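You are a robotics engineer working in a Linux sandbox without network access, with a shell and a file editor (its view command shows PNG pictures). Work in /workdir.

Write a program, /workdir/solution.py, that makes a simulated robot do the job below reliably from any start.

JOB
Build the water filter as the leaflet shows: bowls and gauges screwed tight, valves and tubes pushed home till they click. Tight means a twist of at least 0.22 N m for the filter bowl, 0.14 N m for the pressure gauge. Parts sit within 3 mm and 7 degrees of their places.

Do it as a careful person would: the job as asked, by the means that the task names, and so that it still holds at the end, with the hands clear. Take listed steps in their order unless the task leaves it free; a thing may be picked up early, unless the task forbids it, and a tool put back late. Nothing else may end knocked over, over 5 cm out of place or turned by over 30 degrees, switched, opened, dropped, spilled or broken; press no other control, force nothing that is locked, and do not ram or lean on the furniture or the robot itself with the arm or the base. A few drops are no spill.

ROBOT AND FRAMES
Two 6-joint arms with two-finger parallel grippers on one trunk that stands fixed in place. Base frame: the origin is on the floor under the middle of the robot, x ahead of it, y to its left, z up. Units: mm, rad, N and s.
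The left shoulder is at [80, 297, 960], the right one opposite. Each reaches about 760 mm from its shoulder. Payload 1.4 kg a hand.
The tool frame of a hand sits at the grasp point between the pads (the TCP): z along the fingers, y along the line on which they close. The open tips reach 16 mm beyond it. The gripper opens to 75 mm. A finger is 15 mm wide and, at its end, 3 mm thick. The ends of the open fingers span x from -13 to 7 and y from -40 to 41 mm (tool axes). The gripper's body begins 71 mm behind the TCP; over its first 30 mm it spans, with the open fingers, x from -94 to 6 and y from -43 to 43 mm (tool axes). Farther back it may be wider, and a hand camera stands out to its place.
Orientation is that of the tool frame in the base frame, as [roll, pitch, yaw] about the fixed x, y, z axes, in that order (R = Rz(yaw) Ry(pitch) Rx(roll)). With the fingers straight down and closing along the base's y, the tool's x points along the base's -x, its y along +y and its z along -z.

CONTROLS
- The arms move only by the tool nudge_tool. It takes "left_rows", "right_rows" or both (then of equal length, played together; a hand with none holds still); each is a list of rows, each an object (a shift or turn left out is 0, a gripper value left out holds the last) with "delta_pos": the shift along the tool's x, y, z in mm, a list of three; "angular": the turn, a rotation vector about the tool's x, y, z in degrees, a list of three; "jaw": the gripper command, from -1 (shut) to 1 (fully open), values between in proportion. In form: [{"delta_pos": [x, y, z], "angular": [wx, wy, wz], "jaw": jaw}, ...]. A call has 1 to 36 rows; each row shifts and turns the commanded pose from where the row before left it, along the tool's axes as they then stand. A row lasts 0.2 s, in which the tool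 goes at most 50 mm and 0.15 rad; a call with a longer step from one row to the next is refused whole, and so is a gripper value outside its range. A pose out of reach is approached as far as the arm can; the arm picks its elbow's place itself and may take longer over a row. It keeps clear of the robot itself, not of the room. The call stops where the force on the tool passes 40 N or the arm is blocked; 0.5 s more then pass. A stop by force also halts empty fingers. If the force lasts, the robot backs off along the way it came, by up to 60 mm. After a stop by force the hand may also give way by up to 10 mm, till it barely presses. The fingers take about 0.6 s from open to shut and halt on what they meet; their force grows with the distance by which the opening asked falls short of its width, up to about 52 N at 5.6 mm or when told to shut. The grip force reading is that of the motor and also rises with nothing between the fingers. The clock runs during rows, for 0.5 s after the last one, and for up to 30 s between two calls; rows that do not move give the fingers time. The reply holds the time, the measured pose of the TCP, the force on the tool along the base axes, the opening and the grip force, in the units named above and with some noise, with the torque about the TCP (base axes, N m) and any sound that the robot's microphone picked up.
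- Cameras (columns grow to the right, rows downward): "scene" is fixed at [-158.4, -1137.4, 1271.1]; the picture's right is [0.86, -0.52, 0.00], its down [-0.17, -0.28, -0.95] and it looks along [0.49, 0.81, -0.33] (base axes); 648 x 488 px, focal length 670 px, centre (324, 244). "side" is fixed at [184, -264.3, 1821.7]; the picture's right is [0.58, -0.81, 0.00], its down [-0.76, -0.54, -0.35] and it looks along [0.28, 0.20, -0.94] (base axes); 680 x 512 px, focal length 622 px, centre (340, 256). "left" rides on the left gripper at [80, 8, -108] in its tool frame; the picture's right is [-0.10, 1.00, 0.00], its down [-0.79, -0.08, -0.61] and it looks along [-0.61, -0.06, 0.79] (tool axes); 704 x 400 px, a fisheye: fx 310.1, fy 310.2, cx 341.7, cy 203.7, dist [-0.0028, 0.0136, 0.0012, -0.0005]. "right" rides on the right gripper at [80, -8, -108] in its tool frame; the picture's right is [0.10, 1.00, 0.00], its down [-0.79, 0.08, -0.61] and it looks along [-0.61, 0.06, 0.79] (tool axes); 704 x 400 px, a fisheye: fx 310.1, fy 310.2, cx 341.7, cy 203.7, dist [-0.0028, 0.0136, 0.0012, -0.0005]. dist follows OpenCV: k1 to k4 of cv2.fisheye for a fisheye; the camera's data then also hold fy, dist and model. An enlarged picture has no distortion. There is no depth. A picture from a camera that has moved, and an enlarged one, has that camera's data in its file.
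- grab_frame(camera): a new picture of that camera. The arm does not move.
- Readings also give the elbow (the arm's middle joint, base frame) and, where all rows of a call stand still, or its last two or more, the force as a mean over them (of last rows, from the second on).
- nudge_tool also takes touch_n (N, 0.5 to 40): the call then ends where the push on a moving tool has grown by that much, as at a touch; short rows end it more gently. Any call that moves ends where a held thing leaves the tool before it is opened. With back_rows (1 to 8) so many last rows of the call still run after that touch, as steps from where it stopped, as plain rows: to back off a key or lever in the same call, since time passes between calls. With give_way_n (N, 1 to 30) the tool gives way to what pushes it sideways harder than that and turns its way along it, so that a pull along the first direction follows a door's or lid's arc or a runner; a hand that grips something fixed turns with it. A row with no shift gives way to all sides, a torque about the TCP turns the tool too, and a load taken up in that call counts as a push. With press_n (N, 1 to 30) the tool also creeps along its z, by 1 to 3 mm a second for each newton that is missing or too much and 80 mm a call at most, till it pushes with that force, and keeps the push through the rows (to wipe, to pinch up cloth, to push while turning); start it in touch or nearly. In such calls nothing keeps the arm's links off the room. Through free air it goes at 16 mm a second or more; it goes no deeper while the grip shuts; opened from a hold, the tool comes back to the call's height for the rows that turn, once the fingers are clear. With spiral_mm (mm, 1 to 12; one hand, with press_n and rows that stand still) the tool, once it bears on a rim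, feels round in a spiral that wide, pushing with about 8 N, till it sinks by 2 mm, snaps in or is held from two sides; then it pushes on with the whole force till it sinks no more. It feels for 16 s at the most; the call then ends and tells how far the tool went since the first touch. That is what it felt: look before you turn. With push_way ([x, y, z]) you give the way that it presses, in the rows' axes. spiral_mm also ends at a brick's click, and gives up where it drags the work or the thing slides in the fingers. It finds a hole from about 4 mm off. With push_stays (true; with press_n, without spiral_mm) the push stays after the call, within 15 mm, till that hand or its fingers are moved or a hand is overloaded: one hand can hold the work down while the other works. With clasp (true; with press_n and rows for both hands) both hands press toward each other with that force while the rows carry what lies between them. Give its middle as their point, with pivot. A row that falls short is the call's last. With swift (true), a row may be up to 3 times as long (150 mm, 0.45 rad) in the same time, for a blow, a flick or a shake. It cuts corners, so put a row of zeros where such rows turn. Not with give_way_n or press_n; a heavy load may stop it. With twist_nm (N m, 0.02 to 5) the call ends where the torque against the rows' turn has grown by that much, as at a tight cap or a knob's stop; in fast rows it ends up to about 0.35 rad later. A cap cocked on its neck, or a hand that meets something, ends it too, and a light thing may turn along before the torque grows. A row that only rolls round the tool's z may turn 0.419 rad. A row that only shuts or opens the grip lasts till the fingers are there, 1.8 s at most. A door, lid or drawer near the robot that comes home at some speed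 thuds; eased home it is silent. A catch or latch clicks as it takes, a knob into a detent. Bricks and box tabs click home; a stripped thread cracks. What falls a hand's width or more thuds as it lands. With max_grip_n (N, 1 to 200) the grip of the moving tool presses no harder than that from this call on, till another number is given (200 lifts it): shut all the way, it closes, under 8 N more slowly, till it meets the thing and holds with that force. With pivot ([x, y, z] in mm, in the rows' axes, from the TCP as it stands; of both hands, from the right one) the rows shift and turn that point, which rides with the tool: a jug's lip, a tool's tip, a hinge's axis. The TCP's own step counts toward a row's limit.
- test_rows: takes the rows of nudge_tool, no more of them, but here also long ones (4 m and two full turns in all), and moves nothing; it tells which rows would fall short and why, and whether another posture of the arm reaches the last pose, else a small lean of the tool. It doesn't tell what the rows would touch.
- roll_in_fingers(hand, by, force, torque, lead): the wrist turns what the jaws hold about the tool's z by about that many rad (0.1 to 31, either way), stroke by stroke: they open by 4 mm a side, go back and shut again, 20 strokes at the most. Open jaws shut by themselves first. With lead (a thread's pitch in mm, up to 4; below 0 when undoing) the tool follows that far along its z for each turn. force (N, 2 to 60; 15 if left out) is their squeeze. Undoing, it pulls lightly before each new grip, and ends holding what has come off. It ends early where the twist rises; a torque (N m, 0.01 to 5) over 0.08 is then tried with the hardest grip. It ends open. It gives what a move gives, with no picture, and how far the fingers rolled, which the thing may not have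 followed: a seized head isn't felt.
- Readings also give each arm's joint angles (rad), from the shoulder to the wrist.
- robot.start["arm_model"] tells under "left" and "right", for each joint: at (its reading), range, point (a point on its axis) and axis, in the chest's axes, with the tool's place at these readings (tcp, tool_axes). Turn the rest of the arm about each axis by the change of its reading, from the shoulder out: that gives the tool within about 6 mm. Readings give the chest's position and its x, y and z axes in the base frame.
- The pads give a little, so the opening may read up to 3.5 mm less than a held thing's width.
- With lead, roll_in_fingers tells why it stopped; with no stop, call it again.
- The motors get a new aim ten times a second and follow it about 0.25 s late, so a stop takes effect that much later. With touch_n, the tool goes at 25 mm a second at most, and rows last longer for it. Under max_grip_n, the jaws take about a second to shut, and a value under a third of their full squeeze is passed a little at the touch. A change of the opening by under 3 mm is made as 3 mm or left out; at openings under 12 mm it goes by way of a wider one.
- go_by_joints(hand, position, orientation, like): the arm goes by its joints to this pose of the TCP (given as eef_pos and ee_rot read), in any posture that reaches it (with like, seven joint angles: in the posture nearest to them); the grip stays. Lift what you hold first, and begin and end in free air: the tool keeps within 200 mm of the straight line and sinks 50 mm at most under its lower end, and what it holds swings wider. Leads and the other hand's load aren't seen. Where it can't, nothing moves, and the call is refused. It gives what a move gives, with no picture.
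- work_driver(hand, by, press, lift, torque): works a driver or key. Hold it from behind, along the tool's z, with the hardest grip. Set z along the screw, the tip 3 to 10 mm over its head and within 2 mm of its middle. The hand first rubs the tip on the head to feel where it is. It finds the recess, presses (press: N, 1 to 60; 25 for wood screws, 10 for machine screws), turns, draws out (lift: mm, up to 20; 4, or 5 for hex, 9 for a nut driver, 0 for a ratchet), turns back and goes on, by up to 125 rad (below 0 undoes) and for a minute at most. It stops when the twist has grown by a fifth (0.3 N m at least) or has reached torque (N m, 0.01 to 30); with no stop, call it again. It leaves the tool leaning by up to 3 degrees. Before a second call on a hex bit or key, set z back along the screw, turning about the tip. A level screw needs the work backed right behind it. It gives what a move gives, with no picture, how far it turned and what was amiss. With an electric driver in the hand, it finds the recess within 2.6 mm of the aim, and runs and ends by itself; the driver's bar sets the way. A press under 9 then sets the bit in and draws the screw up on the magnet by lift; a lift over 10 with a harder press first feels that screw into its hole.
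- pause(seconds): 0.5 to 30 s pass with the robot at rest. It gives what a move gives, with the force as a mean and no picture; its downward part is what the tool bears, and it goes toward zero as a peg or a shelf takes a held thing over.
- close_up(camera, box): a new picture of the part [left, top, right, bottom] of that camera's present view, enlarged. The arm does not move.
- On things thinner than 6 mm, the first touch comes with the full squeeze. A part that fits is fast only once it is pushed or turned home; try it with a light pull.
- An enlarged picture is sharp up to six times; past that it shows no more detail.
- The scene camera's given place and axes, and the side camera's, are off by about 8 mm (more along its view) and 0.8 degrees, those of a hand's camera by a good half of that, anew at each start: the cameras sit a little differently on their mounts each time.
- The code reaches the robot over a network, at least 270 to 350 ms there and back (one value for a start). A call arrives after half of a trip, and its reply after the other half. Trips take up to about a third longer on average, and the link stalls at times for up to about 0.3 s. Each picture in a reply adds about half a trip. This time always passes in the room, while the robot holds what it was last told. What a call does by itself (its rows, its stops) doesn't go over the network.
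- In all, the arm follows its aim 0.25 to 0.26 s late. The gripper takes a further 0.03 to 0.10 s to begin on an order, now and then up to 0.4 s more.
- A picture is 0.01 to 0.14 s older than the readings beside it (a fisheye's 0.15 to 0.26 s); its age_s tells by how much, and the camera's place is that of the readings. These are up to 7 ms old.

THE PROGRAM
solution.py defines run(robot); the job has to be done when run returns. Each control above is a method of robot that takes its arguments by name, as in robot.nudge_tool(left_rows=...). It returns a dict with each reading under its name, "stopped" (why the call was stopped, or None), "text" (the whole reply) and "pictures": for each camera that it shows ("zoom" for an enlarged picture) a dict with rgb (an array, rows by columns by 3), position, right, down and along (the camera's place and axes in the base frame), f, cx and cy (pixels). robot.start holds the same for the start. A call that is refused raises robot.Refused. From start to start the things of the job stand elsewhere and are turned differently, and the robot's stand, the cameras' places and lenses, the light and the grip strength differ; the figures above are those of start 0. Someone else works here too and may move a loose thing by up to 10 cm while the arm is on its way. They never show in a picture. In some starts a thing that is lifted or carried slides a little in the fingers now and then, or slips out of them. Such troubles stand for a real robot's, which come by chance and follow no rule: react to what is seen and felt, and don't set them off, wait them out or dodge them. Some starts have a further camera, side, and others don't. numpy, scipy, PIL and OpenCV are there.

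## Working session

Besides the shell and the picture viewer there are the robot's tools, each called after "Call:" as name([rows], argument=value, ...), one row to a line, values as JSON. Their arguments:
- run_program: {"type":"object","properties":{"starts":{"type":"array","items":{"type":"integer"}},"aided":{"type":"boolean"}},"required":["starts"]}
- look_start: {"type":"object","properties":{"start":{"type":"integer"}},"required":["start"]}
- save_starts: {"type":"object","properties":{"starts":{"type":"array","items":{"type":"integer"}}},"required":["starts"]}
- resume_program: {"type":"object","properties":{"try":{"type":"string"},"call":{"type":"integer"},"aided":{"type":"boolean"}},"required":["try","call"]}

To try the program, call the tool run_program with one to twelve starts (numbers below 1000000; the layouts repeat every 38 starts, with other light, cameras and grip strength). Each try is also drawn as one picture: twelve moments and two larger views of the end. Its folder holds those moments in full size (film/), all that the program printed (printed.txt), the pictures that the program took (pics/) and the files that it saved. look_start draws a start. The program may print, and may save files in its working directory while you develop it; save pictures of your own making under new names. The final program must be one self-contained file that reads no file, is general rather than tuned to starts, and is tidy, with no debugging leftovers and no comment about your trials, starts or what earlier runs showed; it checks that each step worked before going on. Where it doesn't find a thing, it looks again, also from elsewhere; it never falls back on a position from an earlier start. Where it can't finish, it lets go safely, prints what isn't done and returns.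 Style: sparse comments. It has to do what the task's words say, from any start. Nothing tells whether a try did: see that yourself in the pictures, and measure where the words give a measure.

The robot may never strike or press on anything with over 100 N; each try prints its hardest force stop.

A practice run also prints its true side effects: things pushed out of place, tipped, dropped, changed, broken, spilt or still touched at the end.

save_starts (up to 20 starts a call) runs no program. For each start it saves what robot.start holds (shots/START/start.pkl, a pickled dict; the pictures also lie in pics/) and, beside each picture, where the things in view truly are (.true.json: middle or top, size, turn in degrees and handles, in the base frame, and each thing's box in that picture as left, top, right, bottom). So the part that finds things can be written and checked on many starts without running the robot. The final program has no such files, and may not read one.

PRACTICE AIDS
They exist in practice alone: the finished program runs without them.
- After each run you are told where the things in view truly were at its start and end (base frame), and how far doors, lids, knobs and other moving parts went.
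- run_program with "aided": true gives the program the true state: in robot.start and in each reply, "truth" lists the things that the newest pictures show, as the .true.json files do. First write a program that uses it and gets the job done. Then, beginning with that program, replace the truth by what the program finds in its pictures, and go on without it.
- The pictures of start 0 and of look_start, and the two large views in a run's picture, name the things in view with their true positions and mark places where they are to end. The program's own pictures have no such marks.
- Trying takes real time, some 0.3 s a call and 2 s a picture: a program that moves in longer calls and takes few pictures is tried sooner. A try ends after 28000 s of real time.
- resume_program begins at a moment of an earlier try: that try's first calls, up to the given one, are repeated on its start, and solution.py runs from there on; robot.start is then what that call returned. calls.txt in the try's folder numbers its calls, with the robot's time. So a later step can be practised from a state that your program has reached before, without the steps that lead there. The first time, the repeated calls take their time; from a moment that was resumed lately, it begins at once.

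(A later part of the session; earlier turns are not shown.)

```bash
cd /workdir/dev; cat p5_bench.py
```

```text
# ---------------------------------------------------------------- finding things and ways

STANDOFF, SPARE = 48.0, 13.0


def blobs(mask, least):
    _, _, stats, centres = cv2.connectedComponentsWithStats(mask.astype(np.uint8))
    return centres[1:][stats[1:, 4] >= least]


def corners(centre, radius):
    return centre + radius * np.vstack([np.eye(3), -np.eye(3)])


def manifold_guesses(view):
    """Poses of the manifold that three evenly spaced blue spots suggest."""
    spots, guesses = view.on_level(blobs(closeness(view.tint, PAINT['blue']) > 0.45, 6), 56.0)[:40], []
    for a, b in itertools.permutations(spots, 2):
        miss = norm(spots - (a + b) / 2).min()
        if 115 < norm(a - b) < 215 and miss < 8 and a[1] - b[1] > abs(a[0] - b[0]):
            yaw = np.arctan2(b[0] - a[0], a[1] - b[1])
            guesses.append((miss + abs(norm(a - b) - 160) / 6, shift(*(a + b)[:2] / 2) @ rz(yaw) @ shift(-NECKS[1][0])))
    return [T for _, T in sorted(guesses, key=lambda g: g[0])[:8]]


def guesses(view, kind, rests, others, count):
    """The rest poses at which the picture's colours best suit this kind of part."""
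    new = view.unexplained(others)
    maps = {p: cv2.GaussianBlur(closeness(view.tint, PAINT[p]) * new, (0, 0), 2) for p in {probe[-1] for probe in kind.probes}}
    anything = cv2.dilate(np.max(list(maps.values()), 0), np.ones((9, 9)))
    x, y = grid(np.arange(BENCH_X[0] + 10, BENCH_X[1] - 10, 5.0), np.arange(BENCH_Y[0] + 15, BENCH_Y[1] - 10, 5.0))
    poses, scores = [], []
    for rest in rests:
        middle = apply(rest, [0, 0, kind.height / 2])
        p = np.c_[x, y, 0 * x] + middle
        uv = view.pixel(p)
        keep = view.shows(uv, 10) & (norm(p - view.T[:3, 3]) < 650)
        if kind is not GASKET:
            keep &= anything[tuple(np.clip(uv, 0, view.size - 1).astype(int).T[::-1])] > 0.4
        keep[keep] = clearance(p[keep, None], 0, others, -10) > 3
        for yaw in np.arange(0, 360, 360 if abs(rest[2, 2]) > 0.5 else 10) * DEG * keep.any():
            T = rz(yaw) @ rest
            side = unit(np.cross(view.T[:3, 3] - p[keep], T[:3, 2]))
            toward, score = np.cross(T[:3, 2], side), 0
            for *at, ahead, aside, weight, paint in kind.probes:
                uv = view.pixel(p[keep] - middle + apply(T, at) + ahead * toward + aside * side)
                score += weight * view.shows(uv) * maps[paint][tuple(np.clip(uv, 0, view.size - 1).astype(int).T[::-1])]
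            best = np.argsort(-score)[:300]
            poses += list(shift(x[keep][best], y[keep][best]) @ T)
            scores += list(score[best] / sum(max(probe[-2], 0) for probe in kind.probes))
    chosen = []
    for k in np.argsort(scores)[::-1][:3000]:
        if scores[k] < 0.22 or len(chosen) == count:
            break
        here = apply(poses[k], kind.middle)
        if all(norm(apply(T, kind.middle) - here) > 0.6 * kind.radius for T in chosen):
            chosen.append(poses[k])
    return chosen


def looseness(kind, T, mm):
    """How a resting part may be off: mostly along the bench, and turned if that shows."""
    spin = 0.01 if kind.round and abs(T[2, 2]) > 0.7 else min(1.5 * mm, 10)
    return spread([mm, mm, 0.4 + mm / 15], [0.3 + mm / 15, 0.3 + mm / 15, spin])


def alike(kind, T, eye):
    """The rest poses that look much like T from the eye."""
    middle = apply(T, [0, 0, kind.height / 2])
    heading = np.arctan2(T[1, 2], T[0, 2])
    if kind is GASKET:
        return [shift(*(eye + (middle - eye) * (eye[2] - r[2, 3] - 3) / (eye[2] - middle[2]))[:2]) @ r for r in kind.rests]
    if abs(T[2, 2]) > 0.7:
        return [T] if kind.round else [T @ rz(a) for a in HEADINGS[::2]]
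    return [shift(*middle[:2]) @ rz(heading + a) @ rest for rest in kind.rests if abs(rest[2, 2]) < 0.5
            for a in (0, np.pi)[:1 + (kind is BOWL)]]


def weigh(view, body, others, prior, clear=0.5):
    """Fits a body to the picture. Returns how well it is borne out (0 to 1), and the fit."""
    fit = view.fit([body], others, body.centre, prior)
    shown, colour = view.cover(body.at(motion(fit.step, body.centre) @ body.T), others)
    return np.sqrt(fit.share * colour) * min(shown / clear, fit.count / 20, 1) - 0.005 * fit.strain, fit


class Bench:
    """What is known of the bench, and how the arms get about over it."""

    def __init__(self, robot):
        self.robot, self.rng = robot, np.random.default_rng(0)
        self.arms = [Arm(robot, 'left'), Arm(robot, 'right')]
        self.parts = [Part(k) for k in [GASKET] * 3 + [BOWL] * 3 + VALVES + TUBES + CARTRIDGES[::-1] + [GAUGE] * 2]
        self.leaflet = LEAFLET.at(shift(85))
        self.furniture = [MANIFOLD, self.leaflet]
        self.surveyed = False

    def bodies(self, *leave):
        return self.furniture + [p for p in self.parts if p.T is not None and p not in leave]

    def placed(self, kind):
        return [p for p in self.parts if p.kind is kind and p.T is not None]

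    def obstacles(self, arm, *leave):
        other = self.arms[arm is self.arms[0]].frames(self.arms[arm is self.arms[0]].q)
        limbs = [Body([], other[-1], [box((-125, 105), (-65, 65), (-215, 16), 'any')]),
                 Body([], other[2], [Rod(60, 0, FORE + 40, 'any')])]
        return self.bodies(*leave) + limbs + [arm.stand, WALL]

    # ---- ways

    def room(self, arm, q, gap=None):
        unseen = max([p.kind.height for p in self.lost()], default=0.0) if self.surveyed else 130.0
        return clearance(*arm.balls(q, gap, arm.load), self.obstacles(arm), unseen)

    def route(self, arm, goal, gap):
        """Joint waypoints to the goal that keep clear of everything; a load is carried low."""
        ends = np.array([arm.q, goal])
        tips, tight = arm.frames(ends)[-1][:, :3, 3], self.room(arm, ends, gap) - 1.5

        def clear(a, b):
            q = np.linspace(a, b, int(abs(b - a).max() / 0.04) + 2)
            need = (tight + 0.2 * norm(arm.frames(q)[-1][:, None, :3, 3] - tips)).min(1)
            return all((self.room(arm, q[k::3], gap) >= np.minimum(need[k::3], 22)).all() for k in range(min(3, len(q))))

        way = [goal] if clear(*ends) else self.detour(ends, clear)
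        if arm.load:
            way = [q for a, b in zip([arm.q, *way], way) for q in np.linspace(a, b, int(abs(b - a).max() / 0.2) + 2)[1:]]
            for step, k in itertools.product((50, 50, 25, 25, 12), range(len(way) - 1)):
                q = arm.joints(shift(z=-step) @ arm.frames(way[k])[-1])
                if slack(q) > 0.1 and self.room(arm, q[None], gap)[0] > 24 and clear([arm.q, *way][k], q) and clear(q, way[k + 1]):
                    way[k] = q
        return way

    def detour(self, ends, clear):
        for noise in (0.08, 0.25, 0.5):
            raised = np.c_[ends[:, 0], [[-0.25, 1.35, 1.3, 0, 0]] * 2]
            vias = ends + self.rng.uniform(0.1, 1, (24, 2, 1)) * (raised - ends) * self.rng.uniform(0.3, 1, (24, 2, 6))
            vias = np.clip(vias + self.rng.normal(0, noise, vias.shape), LOW + 0.1, HIGH - 0.1)
            near = [list(itertools.islice((v for v in sorted(vias[:, k], key=lambda v: norm(v - ends[k])) if clear(ends[k], v)), 8))
                    for k in (0, 1)]
            ways = [[a, ends[1]] for a in near[0]] + [[ends[0], b] for b in near[1]] + [[a, b] for a in near[0] for b in near[1]]
            for a, b in sorted(ways, key=lambda w: norm(np.diff([ends[0], *w, ends[1]], axis=0)).sum()):
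                if clear(a, b):
                    return [a, b, ends[1]]
        raise Trouble('no free way')

    def travel(self, arm, goal, gap=None):
        """Moves to joint angles; the fingers take the given opening on the way."""
        way = self.route(arm, goal, None if gap is None else max(gap, arm.gap))
        if arm.follow(way, 11.0 if arm.load else 36.0, gap=gap):
            raise Trouble('the arm met something on its way')

    def back_off(self, arm):
        """Takes an empty hand out of a tight place, each time by the roomiest straight way."""
        arm.relax(min(arm.gap + SPARE * (arm.squeeze > 3), OPEN))
        for _ in range(3):
            if self.room(arm, arm.q[None])[0] > 18:
                return
            back = -arm.T[:3, 2]
            ways = unit(np.vstack([back, Z, back + Z + self.rng.normal(0, 0.8, (40, 3))]))
            q = arm.joints(shift(*np.multiply.outer(ways.T, [6, 14, 26, 40])) @ arm.T)
            worth = self.room(arm, q).mean(1) + 3 * ways @ back + self.rng.normal(0, 0.5, len(ways)) - 99 * (slack(q).min(1) < 0.03)
            arm.follow(list(q[np.argmax(worth)]), 10.0)

    def rest_pose(self, arm):
        return np.array([0.75 * arm.side, -0.3, 1.6, 1.35, 0, 0])

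    def use(self, arm):
        """Takes the other arm out of the way."""
        other = self.arms[arm is self.arms[0]]
        if abs(other.q - self.rest_pose(other)).max() > 0.1:
            self.travel(other, self.rest_pose(other))

    def face(self, arm, target, distance, whim=0.3):
        """Moves to a pose from which the camera has a free view of the target; whim makes it vary."""
        self.use(arm)
        n, rand = 500, self.rng.uniform
        out = target - arm.base(arm.x)[:3, 3]
        T = aim(np.arctan2(out[1], out[0]) + rand(-1, 1, n), rand(-0.2, 1.0, n), rand(-1.2, 1.2, n))
        sight = (T @ arm.mount @ rx(rand(0.2, 0.5, n)))[:, :3, 2]
        eyes = target - sight * distance * rand(0.9, 1.3, (n, 1))
        T[:, :3, 3] = eyes - T[:, :3, :3] @ arm.mount[:3, 3]
        q = arm.joints(T)
        cost = 2 * sight[:, 2] + 0.15 * norm(q - arm.q) + norm(eyes - target) / distance + rand(0, whim, n)
        cost[(slack(q) < 0.15) | (sight[:, 2] > -0.4)] = np.inf
        for k in np.argsort(cost)[:min(60, np.isfinite(cost).sum())]:
            if self.room(arm, q[k:k + 1], OPEN)[0] > 24 and cast(eyes[k], sight[k:k + 1], self.bodies())[0] > norm(eyes[k] - target) - 70:
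                return self.travel(arm, q[k])
        raise Trouble('no place to look from')

    # ---- seeing

    def fix(self, arm, view, pivot):
        """Corrects the arm's pose by what the picture shows of the manifold."""
        marks = [MANIFOLD] + [p for p in self.parts if p.fitted and p.kind in [BOWL, *VALVES]]
        others = [b for b in self.bodies() if b not in marks] + arm.own()
        fit = view.fit(marks, others, pivot, 2 * arm.doubt(view, pivot) + spread(1, 0.2))
        if fit.share < 0.45 or fit.count < 25:
            return False
        arm.learn(view, pivot, fit, spread(0.25, 0.08))
        return True

    def around(self, arm, part, T):
        """What may hide the part or lie behind it; a tube stands in something."""
        foot = [STUMP.at(shift(*T[:2, 3]))] if part.kind in TUBES and T[2, 2] > 0.7 and T[2, 3] > 2 else []
        return self.bodies(part) + arm.own() + foot

    def see(self, arm, view, part, poses, least=0.5, clear=0.4):
        """Takes the best of these poses for the part, if the picture bears it out."""
        fits = []
        for T in poses:
            pivot, noise = apply(T, part.middle), looseness(part.kind, T, part.doubt)
            prior = 2 * arm.doubt(view, pivot) + noise + spread(1.0, 0.5)
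            worth, fit = weigh(view, part.at(T), self.around(arm, part, T), prior, clear)
            if worth > least and all(norm(p.centre - pivot - fit.step[:3]) > 10 for p in self.placed(part.kind) if p is not part):
                fits.append((worth * fit.count ** 0.3, fit, T, pivot, noise))
        if fits:
            _, fit, T, pivot, noise = max(fits, key=lambda f: f[0])
            part.T = motion(arm.learn(view, pivot, fit, noise + spread(0.5, 0.5)), pivot) @ T
            part.T = self.right_way(view, part, part.T, self.around(arm, part, T))
        return bool(fits)

    def vacant(self, p):
        inside = BENCH_X[0] + 5 < p[0] < BENCH_X[1] and abs(p[1]) < BENCH_Y[1] - 10
        return inside and all(body.gap(p) > -2 for body in self.bodies())

    def right_way(self, view, part, T, others):
        """Tells a valve's ends apart by its lever, which reaches farther toward the upper one."""
        if part.sure:
            return T
        ways = [T, T @ shift(z=part.kind.height) @ rx(np.pi)]
        scores = [view.agreement(part.at(way), others)[1] + 4 * (way[2, 1] < -0.3 or way[2, 2] > 0.7) for way in ways]
        part.sure = abs(scores[0] - scores[1]) > 12
        return ways[np.argmax(scores)]

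    def first_sight(self, arm):
        """Finds the manifold with this arm's camera, and the camera's colour balance."""
        view = arm.look(corners(np.zeros(3), 400))
        pixels = view.rgb[::4, ::4].reshape(-1, 3)
        bright = pixels[np.argsort(-pixels.min(1))[:len(pixels) // 25]]
        view.recolour(170 / np.median(bright, 0))
        fits = [(view.fit([MANIFOLD.at(T)], [LEAFLET.at(T @ shift(85))] + arm.own(), T[:3, 3], spread(18, 4)), T)
                for T in manifold_guesses(view)]
        fit, T = max(fits, key=lambda f: f[0].count * f[0].share, default=(Fit(), None))
        if fit.share < 0.5 or fit.count < 40:
            return False
        step, info = between(np.eye(4), motion(fit.step, T[:3, 3]) @ T), inv(spread(4, 1))
        arm.learn(view, np.zeros(3), Fit(step, info=info, pull=info @ step), spread(1, 0.2))
        uv = view.pixel([(-40, y, DECK) for y in range(-120, 121, 8)])
        arm.balance = view.balance * 182 / np.quantile(sample(view.rgb, uv[None])[0], 0.6, 0)
        return True

    def see_fingers(self, arm, view):
        tool = copy.copy(view)
        tool.T, tool.ground = arm.eye(arm.x), 'any'
        H = arm.seeming(arm.eye, tool.T, np.zeros(3), arm.x)[1]
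        fit = tool.fit([hand_body(arm.gap).at(np.eye(4))], [], np.zeros(3), 2 * H @ arm.P @ H.T + spread(0.7, 0.2))
        if fit.share > 0.5:
            arm.learn(tool, np.zeros(3), fit, spread(0.8, 1.0), arm.eye)
            view.T = arm.camera(arm.x)
        return fit.share > 0.5

    def calibrate(self, arm):
        self.use(arm)
        for heading, shoulder in [(-0.55, -0.3), (-0.3, -0.45), (-0.85, -0.4), (-0.5, 0.0), (0.0, -0.5)]:
            self.travel(arm, np.array([heading * arm.side, shoulder, 1.35 - shoulder, 1.4, 0, 0]), OPEN)
            if self.first_sight(arm):
                break
        else:
            raise Trouble('the manifold is not to be seen')
        fixes = fingers = 0
        for _ in range(14):
            with contextlib.suppress(Trouble):
                self.face(arm, np.array([0, self.rng.uniform(-60, 60), 30]), 300, 3.0)
            view = arm.look(np.vstack([corners(np.zeros(3), 130), corners(arm.T[:3, 3], 45)]))
            fingers += self.see_fingers(arm, view)
            fixes += self.fix(arm, view, np.zeros(3))
            if fixes >= 6 and fingers >= 2:
                break
        if fixes < 4:
            raise Trouble('the manifold is not seen well enough')
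        self.see_leaflet(arm, arm.look(np.array([(60, -260, 0), (60, 260, 0), (170, 0, 130)])))

    def search(self, arm, view, least, thorough):
        """Looks for the lost parts in a wide picture, and makes sure of each in an enlarged one."""
        eye = view.T[:3, 3]
        for kind in dict.fromkeys(p.kind for p in self.lost()):
            missing, found = [p for p in self.lost() if p.kind is kind], []
            usual = [r for r in kind.rests if any(abs(r[2, 2] - p.home[2, 2]) < 0.5 for p in missing)]
            for guess in guesses(view, kind, kind.rests if thorough else usual, self.bodies() + arm.own(), len(missing) + 2):
                for T in alike(kind, guess, eye) if kind is BOWL else [guess]:
                    pivot = apply(T, kind.middle)
                    prior = arm.doubt(view, pivot) + looseness(kind, T, 7)
                    worth, fit = weigh(view, kind.at(T), self.around(arm, missing[0], T), prior, least + 0.2)
                    odd = 0.12 * all(abs(T[2, 2] - r[2, 2]) > 0.5 for r in usual)
                    found.append((worth - odd, least + odd, motion(fit.step * [1, 1, 0, 0, 0, 1], pivot) @ T))
            for worth, needed, T in sorted(found, key=lambda f: -f[0]):
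                if missing and worth > least - 0.1 and self.vacant(apply(T, kind.middle)):
                    missing[0].doubt, missing[0].sure = 5.0, kind.round
                    closer = arm.look(corners(apply(T, kind.middle), 1.2 * kind.radius + 15))
                    if self.see(arm, closer, missing[0], alike(kind, T, eye), needed, least + 0.2):
                        missing.pop(0)

    def review(self, arm, view):
        """Forgets loose parts that should show plainly in the picture and do not."""
        for part in self.parts:
            if part.T is not None and not part.fitted and norm(part.centre - view.T[:3, 3]) < 420:
                others = self.around(arm, part, part.T)
                if view.cover(part, others)[0] > 0.8:
                    prior = 2 * arm.doubt(view, part.centre) + looseness(part.kind, part.T, 5)
                    if weigh(view, part, others, prior)[0] < 0.3:
                        part.home, part.T = part.T, None

    def lost(self):
        return [p for p in self.parts if p.T is None and not any(arm.load and arm.load[0] is p for arm in self.arms)]

    def survey(self):
        """Looks over the bench until every part is found."""
        places = np.array([(x, y * s, 20) for s in (1, -1) for x, y in ((-120, 110), (-130, 380), (110, 390))], float)
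        if self.surveyed and self.lost():
            near = self.lost()[0].home[:3, 3]
            places = np.vstack([[*near[:2], 20], places[np.argsort(norm(places - near))]])
        for turn, place in itertools.product(range(4), places):
            if not self.lost():
                break
            arm = self.arms[int(place[1] < 0)]
            with contextlib.suppress(Trouble):
                self.face(arm, place, 360 - 30 * turn, 0.3 + turn)
                view = arm.look(corners(place, 220))
                self.review(arm, view)
                self.search(arm, view, max(0.62 - 0.05 * turn, 0.5), turn > 0)

    def find_furniture(self):
        """Places the rack under the gaskets and the holder round the tubes."""
        for body, kinds, across in ((RACK, [GASKET], 90), (HOLDER, TUBES, 0)):
            spots = [p.T[:3, 3] for p in self.parts if p.kind in kinds and p.T is not None and p.T[2, 3] > 2]
            if len(spots) > 1:
                a, b = max(itertools.combinations(spots, 2), key=lambda ends: norm(ends[0] - ends[1]))
                self.furniture.append(body.at(shift(*(a + b)[:2] / 2) @ rz(np.arctan2(b[1] - a[1], b[0] - a[0]) + across * DEG)))

    def see_leaflet(self, arm, view):
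        pivot = self.leaflet.T[:3, 3]
        fit = view.fit([self.leaflet], [MANIFOLD] + arm.own(), pivot, spread([6, 20, 0.3], [0.1, 0.1, 2]))
        if fit.share > 0.5 and fit.count > 25:
            self.leaflet.T = motion(fit.step * [1, 1, 0, 0, 0, 1], pivot) @ self.leaflet.T
```

```bash
cd /workdir/dev; cat p6_plan.py p7_hand.py
```

```text
# ---------------------------------------------------------------- choosing grasps

Move = collections.namedtuple('Move', 'cost arm grip heading goal last')


class Seat:
    """Where a part is to end, and heights above that: where it enters its fitting, up to where it then
    slides freely, where it is brought in, and where it is let go."""

    def __init__(self, kind, at, z, entry, free, lift, drop=0.0):
        self.kind, self.T, self.begun, self.part, self.strokes = kind, shift(*at, z), None, None, []
        self.entry, self.free, self.lift, self.drop = entry, free, lift, drop

    @property
    def turns(self):
        return self.strokes[-1][0] if self.strokes else 0.0

    def holds(self, T):
        return norm((T - self.T)[:2, 3]) < 20


def steps():
    """The leaflet's steps, in order."""
    return [[Seat(GASKET, p, DECK, 19.4, 9, 45, drop=9) for p in NECKS],
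            [Seat(k, p, NECK_TOP, 15.1, 0, 30) for k, p in zip(CARTRIDGES, NECKS)],
            [Seat(BOWL, p, DECK + 6, 13.4, 8.7, 112, drop=8) for p in NECKS],
            [Seat(GAUGE, p, DECK, 10.8, 5, 26) for p in STUDS],
            [Seat(k, p, DECK + 4, 15.7, 1, 35) for k, p in zip(VALVES, STUBS)],
            [Seat(k, p, DECK + 34, 18, 2, 48) for k, p in zip(TUBES, STUBS)]]


def penalty(margin, least, poor, good):
    """What a small margin costs: little down to a poor one, then steeply more."""
    want = np.maximum((good - margin) / (good - poor), 0)
    return np.where(margin > least, 3 * want ** 2 + 25 * np.maximum(want - 1, 0), np.inf)


@functools.cache
def possible(kind):
    """Which grasps leave the hand clear of the part itself."""
    free = np.zeros(kind.grasps.shape[:2], bool)
    for k, width in enumerate(kind.widths):
        poses = [(kind.grasps[k], width + 1, 0.2), (kind.grasps[k] @ shift(z=-15), width + SPARE, 1)]
        free[k] = np.all([clearance(apply(T, hand_balls(gap, 0)[:, :3]), hand_balls(gap, 0)[:, 3], [kind.at(np.eye(4))], -1e3) > least
                          for T, gap, least in poses], 0)
    return free


class Planner:
    """Finds the way of a part to its seat, by up to three rests on the bench."""

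    def __init__(self, bench, part):
        self.bench, self.part, self.kind = bench, part, part.kind
        steep = np.minimum(abs(self.kind.tilts), abs(np.pi - self.kind.tilts))
        self.each = (1 + 0.3 * steep ** 2 + 8 * (self.kind.levels > self.kind.height))[:, None]

    def over_bench(self, T):
        free, up = possible(self.kind).copy(), (T @ self.kind.grasps)[..., 2, :]
        for width in np.unique(self.kind.widths):
            balls, some = hand_balls(width + SPARE, 0), self.kind.widths == width
            free[some] &= (up[some] @ np.c_[balls[:, :3], np.ones(len(balls))].T - balls[:, 3]).min(-1) > 0.5
        return free

    def reach(self, T, allowed, lift=30.0):
        """Cost of each hand, grip and heading for the part at T, by the joints alone."""
        cost, tools = np.full((2, *allowed.shape), np.inf), T @ self.kind.grasps[allowed]
        for side, arm in enumerate(self.bench.arms):
            margin = slack(arm.joints(tools))
            some = margin > 0.03
            for way in (shift(z=lift) @ tools[some], tools[some] @ shift(z=-STANDOFF)):
                margin[some] = np.minimum(margin[some], slack(arm.joints(way)) + 0.02)
            snagged = sum((norm(tools[:, :3, 3] - S[:3, 3]) < 70) & (np.sum(tools[:, :3, :3] * S[:3, :3], (1, 2)) > 2.85) for S in arm.snags)
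            cost[side][allowed] = penalty(margin, 0.03, 0.1, 0.45) + 3 * snagged
        return cost

    def crowding(self, T, cost, ways, weight=1.0):
        """Adds the cost of what stands near the hand at T and after these moves (up, back)."""
        for side, arm in enumerate(self.bench.arms):
            bodies = self.bench.bodies(self.part) + [WALL, arm.stand]
            for width in np.unique(self.kind.widths):
                some = np.isfinite(cost[side]) & (self.kind.widths == width)[:, None]
                if some.any():
                    tools = T @ self.kind.grasps[some]
                    room = [clearance(*arm.balls(arm.joints(shift(z=up) @ tools @ shift(z=-back)), width + (SPARE if up == 0 else 0)),
                                      bodies, -4, 12) for up, back in ways]
                    cost[side][some] += weight * penalty(np.min(room, 0), -1.5, 1.5, 10)
        return cost

    def handling(self, T, lift=30.0):
        ways = [(0, 0), (0, STANDOFF / 2), (0, STANDOFF), (lift / 2, 0), (lift, 0)]
        allowed = self.over_bench(T)
        if self.kind is GASKET and T[2, 3] < 20:
            # a ring squashes in the grip, and the fingertips must not meet its rack as they follow
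            tips = apply(T @ self.kind.grasps, hand_balls(37, 0)[:, :3])
            allowed &= clearance(tips, 0, self.bench.furniture, -1e3) > 0
        return self.crowding(T, self.reach(T, allowed, lift), ways)

    def finishing(self, seat):
        cost = self.handling(shift(z=seat.drop) @ seat.T, seat.lift - seat.drop) + 1.5 * self.each
        tilts = self.kind.tilts[:, None]
        # a push should be straight, and a ring seen edge-on is hard to place
        return cost + (self.kind in VALVES + TUBES) * 3 * tilts ** 2 + (self.kind is GASKET) * 40 * np.maximum(tilts - 0.45, 0)

    def wrench(self, T):
        """The arm, the first grasp and the clockwise angle of the strokes that best screw the part at T."""
        allowed, ways = self.over_bench(T) & (self.kind.widths == self.kind.widths.min())[:, None], [(0, 0), (0, STANDOFF / 2), (0, STANDOFF)]
        cost = [self.crowding(S, self.reach(S, allowed, 0.0), ways, 6.0) for S in T @ rz(np.array([0, 5, 10]) * DEG)]
        cost, spans = np.stack(cost, -1).reshape(2, -1, 72), np.arange(4, 22)
        worst = np.maximum.accumulate([np.roll(cost, k, -1) for k in range(22)])[spans]
        total = worst + 90 / spans[:, None, None, None] + 2 * self.each
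        span, side, grip, heading = best = np.unravel_index(np.argmin(total), total.shape)
        if np.isinf(total[best]):
            raise Trouble('no way to turn it')
        return self.bench.arms[side], rz(5 * heading * DEG) @ self.kind.grasps[grip, 0], 5 * spans[span] * DEG

    def rests(self, lying, step):
        """Free places to put the part down: poses, their rough costs, and the cost of using them."""
        kind, radius = self.kind, self.kind.widths.max() / 2
        x, y = grid(np.arange(BENCH_X[0] + radius + 22, 200, step), np.arange(-480, 481, step + 10))
        ways = [rz(a) @ rest for rest in kind.rests if abs(rest[2, 2]) < 0.5 for a in HEADINGS[::2]] if lying else [shift()]
        for way in ways:
            allowed = self.over_bench(way) if lying or kind.round else np.repeat(self.over_bench(way).any(1)[:, None], 24, 1)
            axis = np.c_[x, y, 0 * x + 3][:, None] + apply(way, np.outer(np.linspace(0, kind.height, 5), Z)) * [1, 1, 0]
            room = clearance(axis, radius, self.bench.bodies(self.part), -1e3, 60)
            edge = np.minimum(axis[..., 0] - BENCH_X[0], BENCH_Y[1] - abs(axis[..., 1])).min(1)
            for k in np.flatnonzero((room > 16) & (edge > radius + 20)):
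                T = shift(x[k], y[k]) @ way
                cost, price = self.reach(T, allowed), 1 + lying + 20 / room[k] + 40 / edge[k] + 8 * (kind in TUBES)
                for j in range(0, 24, 24 if lying or kind.round else 2):
                    yield T @ rz(HEADINGS[j]), np.where(self.over_bench(way) if j == 0 else possible(kind), np.roll(cost, -j, -1), np.inf), price

    def spare(self, arm):
        """Where the held part can be put down as it is held: where it came from, or else at a free place."""
        homes = [] if self.kind in TUBES else [self.part.home]
        others = (T @ rz(a) for lying in (False, True) for T, *_ in sorted(self.rests(lying, 60), key=lambda r: r[2])
                  for a in HEADINGS[:24 if self.kind.round else 1])
        for T in itertools.chain(homes, others):
            q = arm.joints(shift(z=[0, 30]) @ T @ inv(arm.load[1]))
            if slack(q).min() > 0.03 and clearance(*arm.balls(q), self.bench.obstacles(arm), -4).min() > 0:
                return T
        raise Trouble('no place to put it down')

    def plan(self, seat):
        """The next move, with the cost of all that remain."""
        def least(cost):
            return cost.min(-1, keepdims=True) if self.kind.round else cost

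        spins = np.array([0, 7.5 * DEG][:1 + self.kind.round])
        # a ring that hangs on its neck is only set right, not taken off
        hangs = self.kind is GASKET and seat.holds(self.part.T)
        start, end = np.concatenate([self.handling(self.part.T @ rz(a), 8.0 if hangs else 30.0) for a in spins], -1), self.finishing(seat)
        stages = [([], 4.5), (self.rests(False, 40), 11), (self.rests(True, 90), 18), (self.rests(True, 47), np.inf)]
        poses, costs, prices, exact = [seat.T], [end], [0.0], {0}
        for rests, extra in [([], np.inf)] if hangs else stages:
            for T, cost, price in rests:
                if np.isfinite(cost).any():
                    poses.append(T), costs.append(cost.astype(np.float32)), prices.append(price)
            table = np.array([least(c) for c in costs], np.float32)
            for _ in range(80):
                # onward[n][k]: the least cost from resting at place k, with n more moves at most
                onward = [np.r_[0, [np.inf] * (len(poses) - 1)]]
                leave = [table[0]]
                for _ in range(3):
                    onward.append(np.r_[0, (table[1:] + self.each + leave[-1]).min((1, 2, 3), initial=np.inf) + prices[1:]])
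                    leave.append((table + onward[-1][:, None, None, None]).min(0))
                here, way = least(start), []
                for n in (3, 2, 1, 0):
                    total = here + self.each + leave[n]
                    grip = np.unravel_index(np.argmin(total), total.shape)
                    way.append((total[grip], grip, int(np.argmin(table[(slice(None), *grip)] + onward[n]))))
                    here = table[way[-1][2]]
                    if way[-1][2] == 0:
                        break
                rough = {k for *_, k in way} - exact
                if not rough or np.isinf(way[0][0]):
                    break
                for k in rough:
                    costs[k] = self.handling(poses[k])
                    table[k] = least(costs[k])
                exact |= rough
            total, (side, grip, heading), k = way[0]
            if not rough and total < least(end).min() + extra:
                take, put = (c[side, grip].argmin() if self.kind.round else heading for c in (start, costs[k]))
                take = np.add.outer(spins, HEADINGS).flat[take]
                return Move(total, self.bench.arms[side], grip, take, poses[k] @ rz(HEADINGS[put] - take), k == 0)
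        raise Trouble('no way to take it there')


# ---------------------------------------------------------------- handling

def spun(prior, kind, T):
    """A round part's turn about its own axis does not show; a valve's may be a little off."""
    axis = np.outer(np.r_[0, 0, 0, T[:3, 2]], np.r_[0, 0, 0, T[:3, 2]])
    return (np.eye(6) - axis) @ prior @ (np.eye(6) - axis) + (not kind.round) * (3 * DEG) ** 2 * axis


class Hands(Bench):
    """Takes parts, carries them and puts them down."""

    def refresh(self, arm, part):
        """Looks at a part and its neighbours from above. Returns whether all are where they were."""
        near = [p for p in self.parts if p.T is not None and not p.fitted and norm(p.centre - part.centre) < 170]
        before = [p.centre for p in near]
        self.face(arm, part.centre, 250)
        view = arm.look(corners(part.centre, 150))
        self.review(arm, view)
        for p in sorted(near, key=lambda p: p is part):
            if p.T is not None:
                p.doubt = 3.0
                self.see(arm, view, p, [p.T], 0.6, 0.7)
        return all(p.T is not None and norm(p.centre - c) < 6 for p, c in zip(near, before))

    def take(self, arm, part, grip, heading):
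        kind, grasp, back = part.kind, rz(heading) @ part.kind.grasps[grip, 0], shift(z=-STANDOFF)
        self.use(arm)
        self.travel(arm, arm.joints(part.T @ grasp @ back), min(kind.widths[grip] + SPARE, OPEN))
        part.home = part.T
        for part.doubt in (4.0, 1.5, 1.0):
            arm.settle(part.T @ grasp @ back, 3.0)
            view = arm.look(corners(part.centre, 1.1 * part.radius + 12))
            if not self.see(arm, view, part, [part.T] if part.sure else alike(kind, part.T, view.T[:3, 3]), 0.36):
                part.T = None
            if part.T is None or norm(between(part.home, part.T)[3:]) > 20 * DEG:
                raise Trouble(f'the {kind.name} is not as it was')
            if part.doubt < 4 and norm(between(arm.T, part.T @ grasp @ back)[:3]) < 5:
                break
        self.reach_in(arm, part.T @ grasp)
        arm.grip(kind.force)
        arm.load, part.home, part.T = (part, inv(arm.T) @ part.T), part.T, None
        part.gripped = part.taken = arm.load[1]
        if not kind.widths[grip] * (0.5 if kind is GASKET else 0.95) - 4 < arm.gap < kind.widths[grip] + 4:
            arm.load = None
            raise Trouble(f'the fingers missed the {kind.name}')
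        if not self.at_neck(arm):
            self.lift(arm, self.held(arm)[2, 3] + 1)
            self.check_grip(arm)

    def lift(self, arm, least=0.0):
        """Raises the held part straight up, clear of the manifold's fittings. One that will not come is let go."""
        part, (x, y, z) = arm.load[0], self.held(arm)[:3, 3]
        clear = (100 + 50 * (part.kind is BOWL)) * (MANIFOLD.gap([x, y, 10]) < 0)
        if z < max(clear, least):
            part.fast = bool(arm.line(shift(z=30) @ arm.T, free=False) or self.held(arm)[2, 3] < z + 13)
            if part.fast:
                self.let_go(arm)
                raise Trouble(f'the {part.kind.name} does not come up')
        if self.held(arm)[2, 3] < clear:
            arm.line(shift(z=clear - self.held(arm)[2, 3]) @ arm.T)

    def reach_in(self, arm, goal):
        arm.settle(goal @ shift(z=-14), 2.0)
        arm.settle(goal, 1.2)

    def held(self, arm):
        return arm.T @ arm.load[1]

    def squashed(self, arm):
        return arm.load[0].kind is GASKET and arm.gap < 51

    def at_neck(self, arm):
        """Whether the hand holds a ring that has sprung round on a neck; lifted far off it, it drops."""
        x, y, z = self.held(arm)[:3, 3]
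        return arm.load[0].kind is GASKET and not self.squashed(arm) and norm(np.subtract(NECKS, (x, y))).min() < 20 and z < 66

    def look_held(self, arm, extra=()):
        return arm.look(np.vstack([apply(self.held(arm), part_balls(arm.load[0].kind)[:, :3]), corners(arm.T[:3, 3], 50), *extra]))

    def see_held(self, arm, view, prior=None):
        """Corrects how the part lies in the fingers. Every fit starts from how it was gripped, lest errors add up."""
        part, pivot = arm.load[0], arm.T[:3, 3]
        view.T, view.contrast = arm.camera(arm.x), 0.01
        if prior is None:
            prior = spread([2, 0.5, 2], [1, 6, 1], arm.T) if part.kind is GASKET else spread([0.8, 0.5, 0.8], [1, 1, 1], arm.T)
        T = arm.T @ part.gripped
        fit = view.fit([part.at(T)], self.bodies() + arm.own()[:1], pivot, spun(prior, part.kind, T))
        if fit.share < 0.4 + 0.015 * norm(fit.step[:3]) or fit.count < 20 or self.squashed(arm):
            return 0.0
        if part.kind is not GAUGE or norm(fit.step[:3]) > 2:
            arm.load = part, inv(arm.T) @ motion(fit.step, pivot) @ T
        return fit.share

    def measure_grip(self, arm):
        """Finds out, where the held part shows all round, whether it has slid. Returns whether it was seen."""
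        if self.squashed(arm):
            return False
        part, view = arm.load[0], self.look_held(arm)
        close = self.see_held(arm, view, None if part.kind is GASKET else spread([1.5, 1, 1.5], [1.2, 2.5, 1.2], arm.T))
        load = arm.load
        wide = close < 0.9 and self.see_held(arm, view, spread([5, 1, 5], [2, 9, 2], arm.T)) > max(close + 0.1, 0.55)
        arm.load = arm.load if wide else load
        part.gripped = arm.load[1]
        return bool(close or wide)

    def check_grip(self, arm):
        self.measure_grip(arm)
        part, now = arm.load
        if norm((inv(now) - inv(part.taken))[:3, 3]) > 6.5:
            raise Trouble(f'the {part.kind.name} has slid in the fingers')

    def let_go(self, arm):
        """Opens the fingers a little and backs them off."""
        arm.relax()
        part = arm.load[0]
        part.T, arm.load = self.held(arm), None
        arm.relax(min(max(arm.gap, part.kind.widths.min()) + SPARE, OPEN))
        arm.line(arm.T @ shift(z=-STANDOFF))

    def bring(self, arm, T):
        self.travel(arm, arm.joints(T @ inv(arm.load[1])))

    def lower(self, arm, goal, height):
        """Takes the held part's lower end straight to a height above its goal."""
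        return arm.line(shift(*(goal[:3, 3] + height * Z - self.held(arm)[:3, 3])) @ arm.T, 4.0, free=False)

    def put_down(self, arm, T):
        part = arm.load[0]
        self.bring(arm, shift(z=30) @ T)
        self.measure_grip(arm)
        arm.settle(shift(z=8) @ T @ inv(arm.load[1]), 1.5)
        self.lower(arm, T, -3)
        self.let_go(arm)
        part.T = part.home = shift(*(part.centre - apply(T, part.middle))[:2]) @ T

    def look_over(self, arm, at):
        """Looks at the held part and the manifold round a place, and corrects what is known of both."""
        view = self.look_held(arm, [[(0, np.clip(at[1] + y, -180, 180), DECK) for y in (-120, 120)], corners(at, 60)])
        self.fix(arm, view, at)
        return self.see_held(arm, view)

    def align(self, arm, goal, tolerance=4.0, rise=9.0):
        """Brings the held part to a pose over the manifold."""
        for _ in range(6):
            arm.settle(goal @ inv(arm.load[1]), tolerance, arm.load[1][:3, 3], rise)
            before = self.held(arm)
            seen = self.look_over(arm, goal[:3, 3] - 20 * Z)
            if not seen:
                self.measure_grip(arm)
            miss = between(self.held(arm), goal)
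            if seen and norm(between(before, self.held(arm))[:3]) < 2 and norm(miss[:2]) < tolerance + 0.5 and norm(miss[3:]) < 3 * DEG:
                return
        if not seen or norm(miss[:2]) > 5:
            raise Trouble('the part could not be lined up')
```

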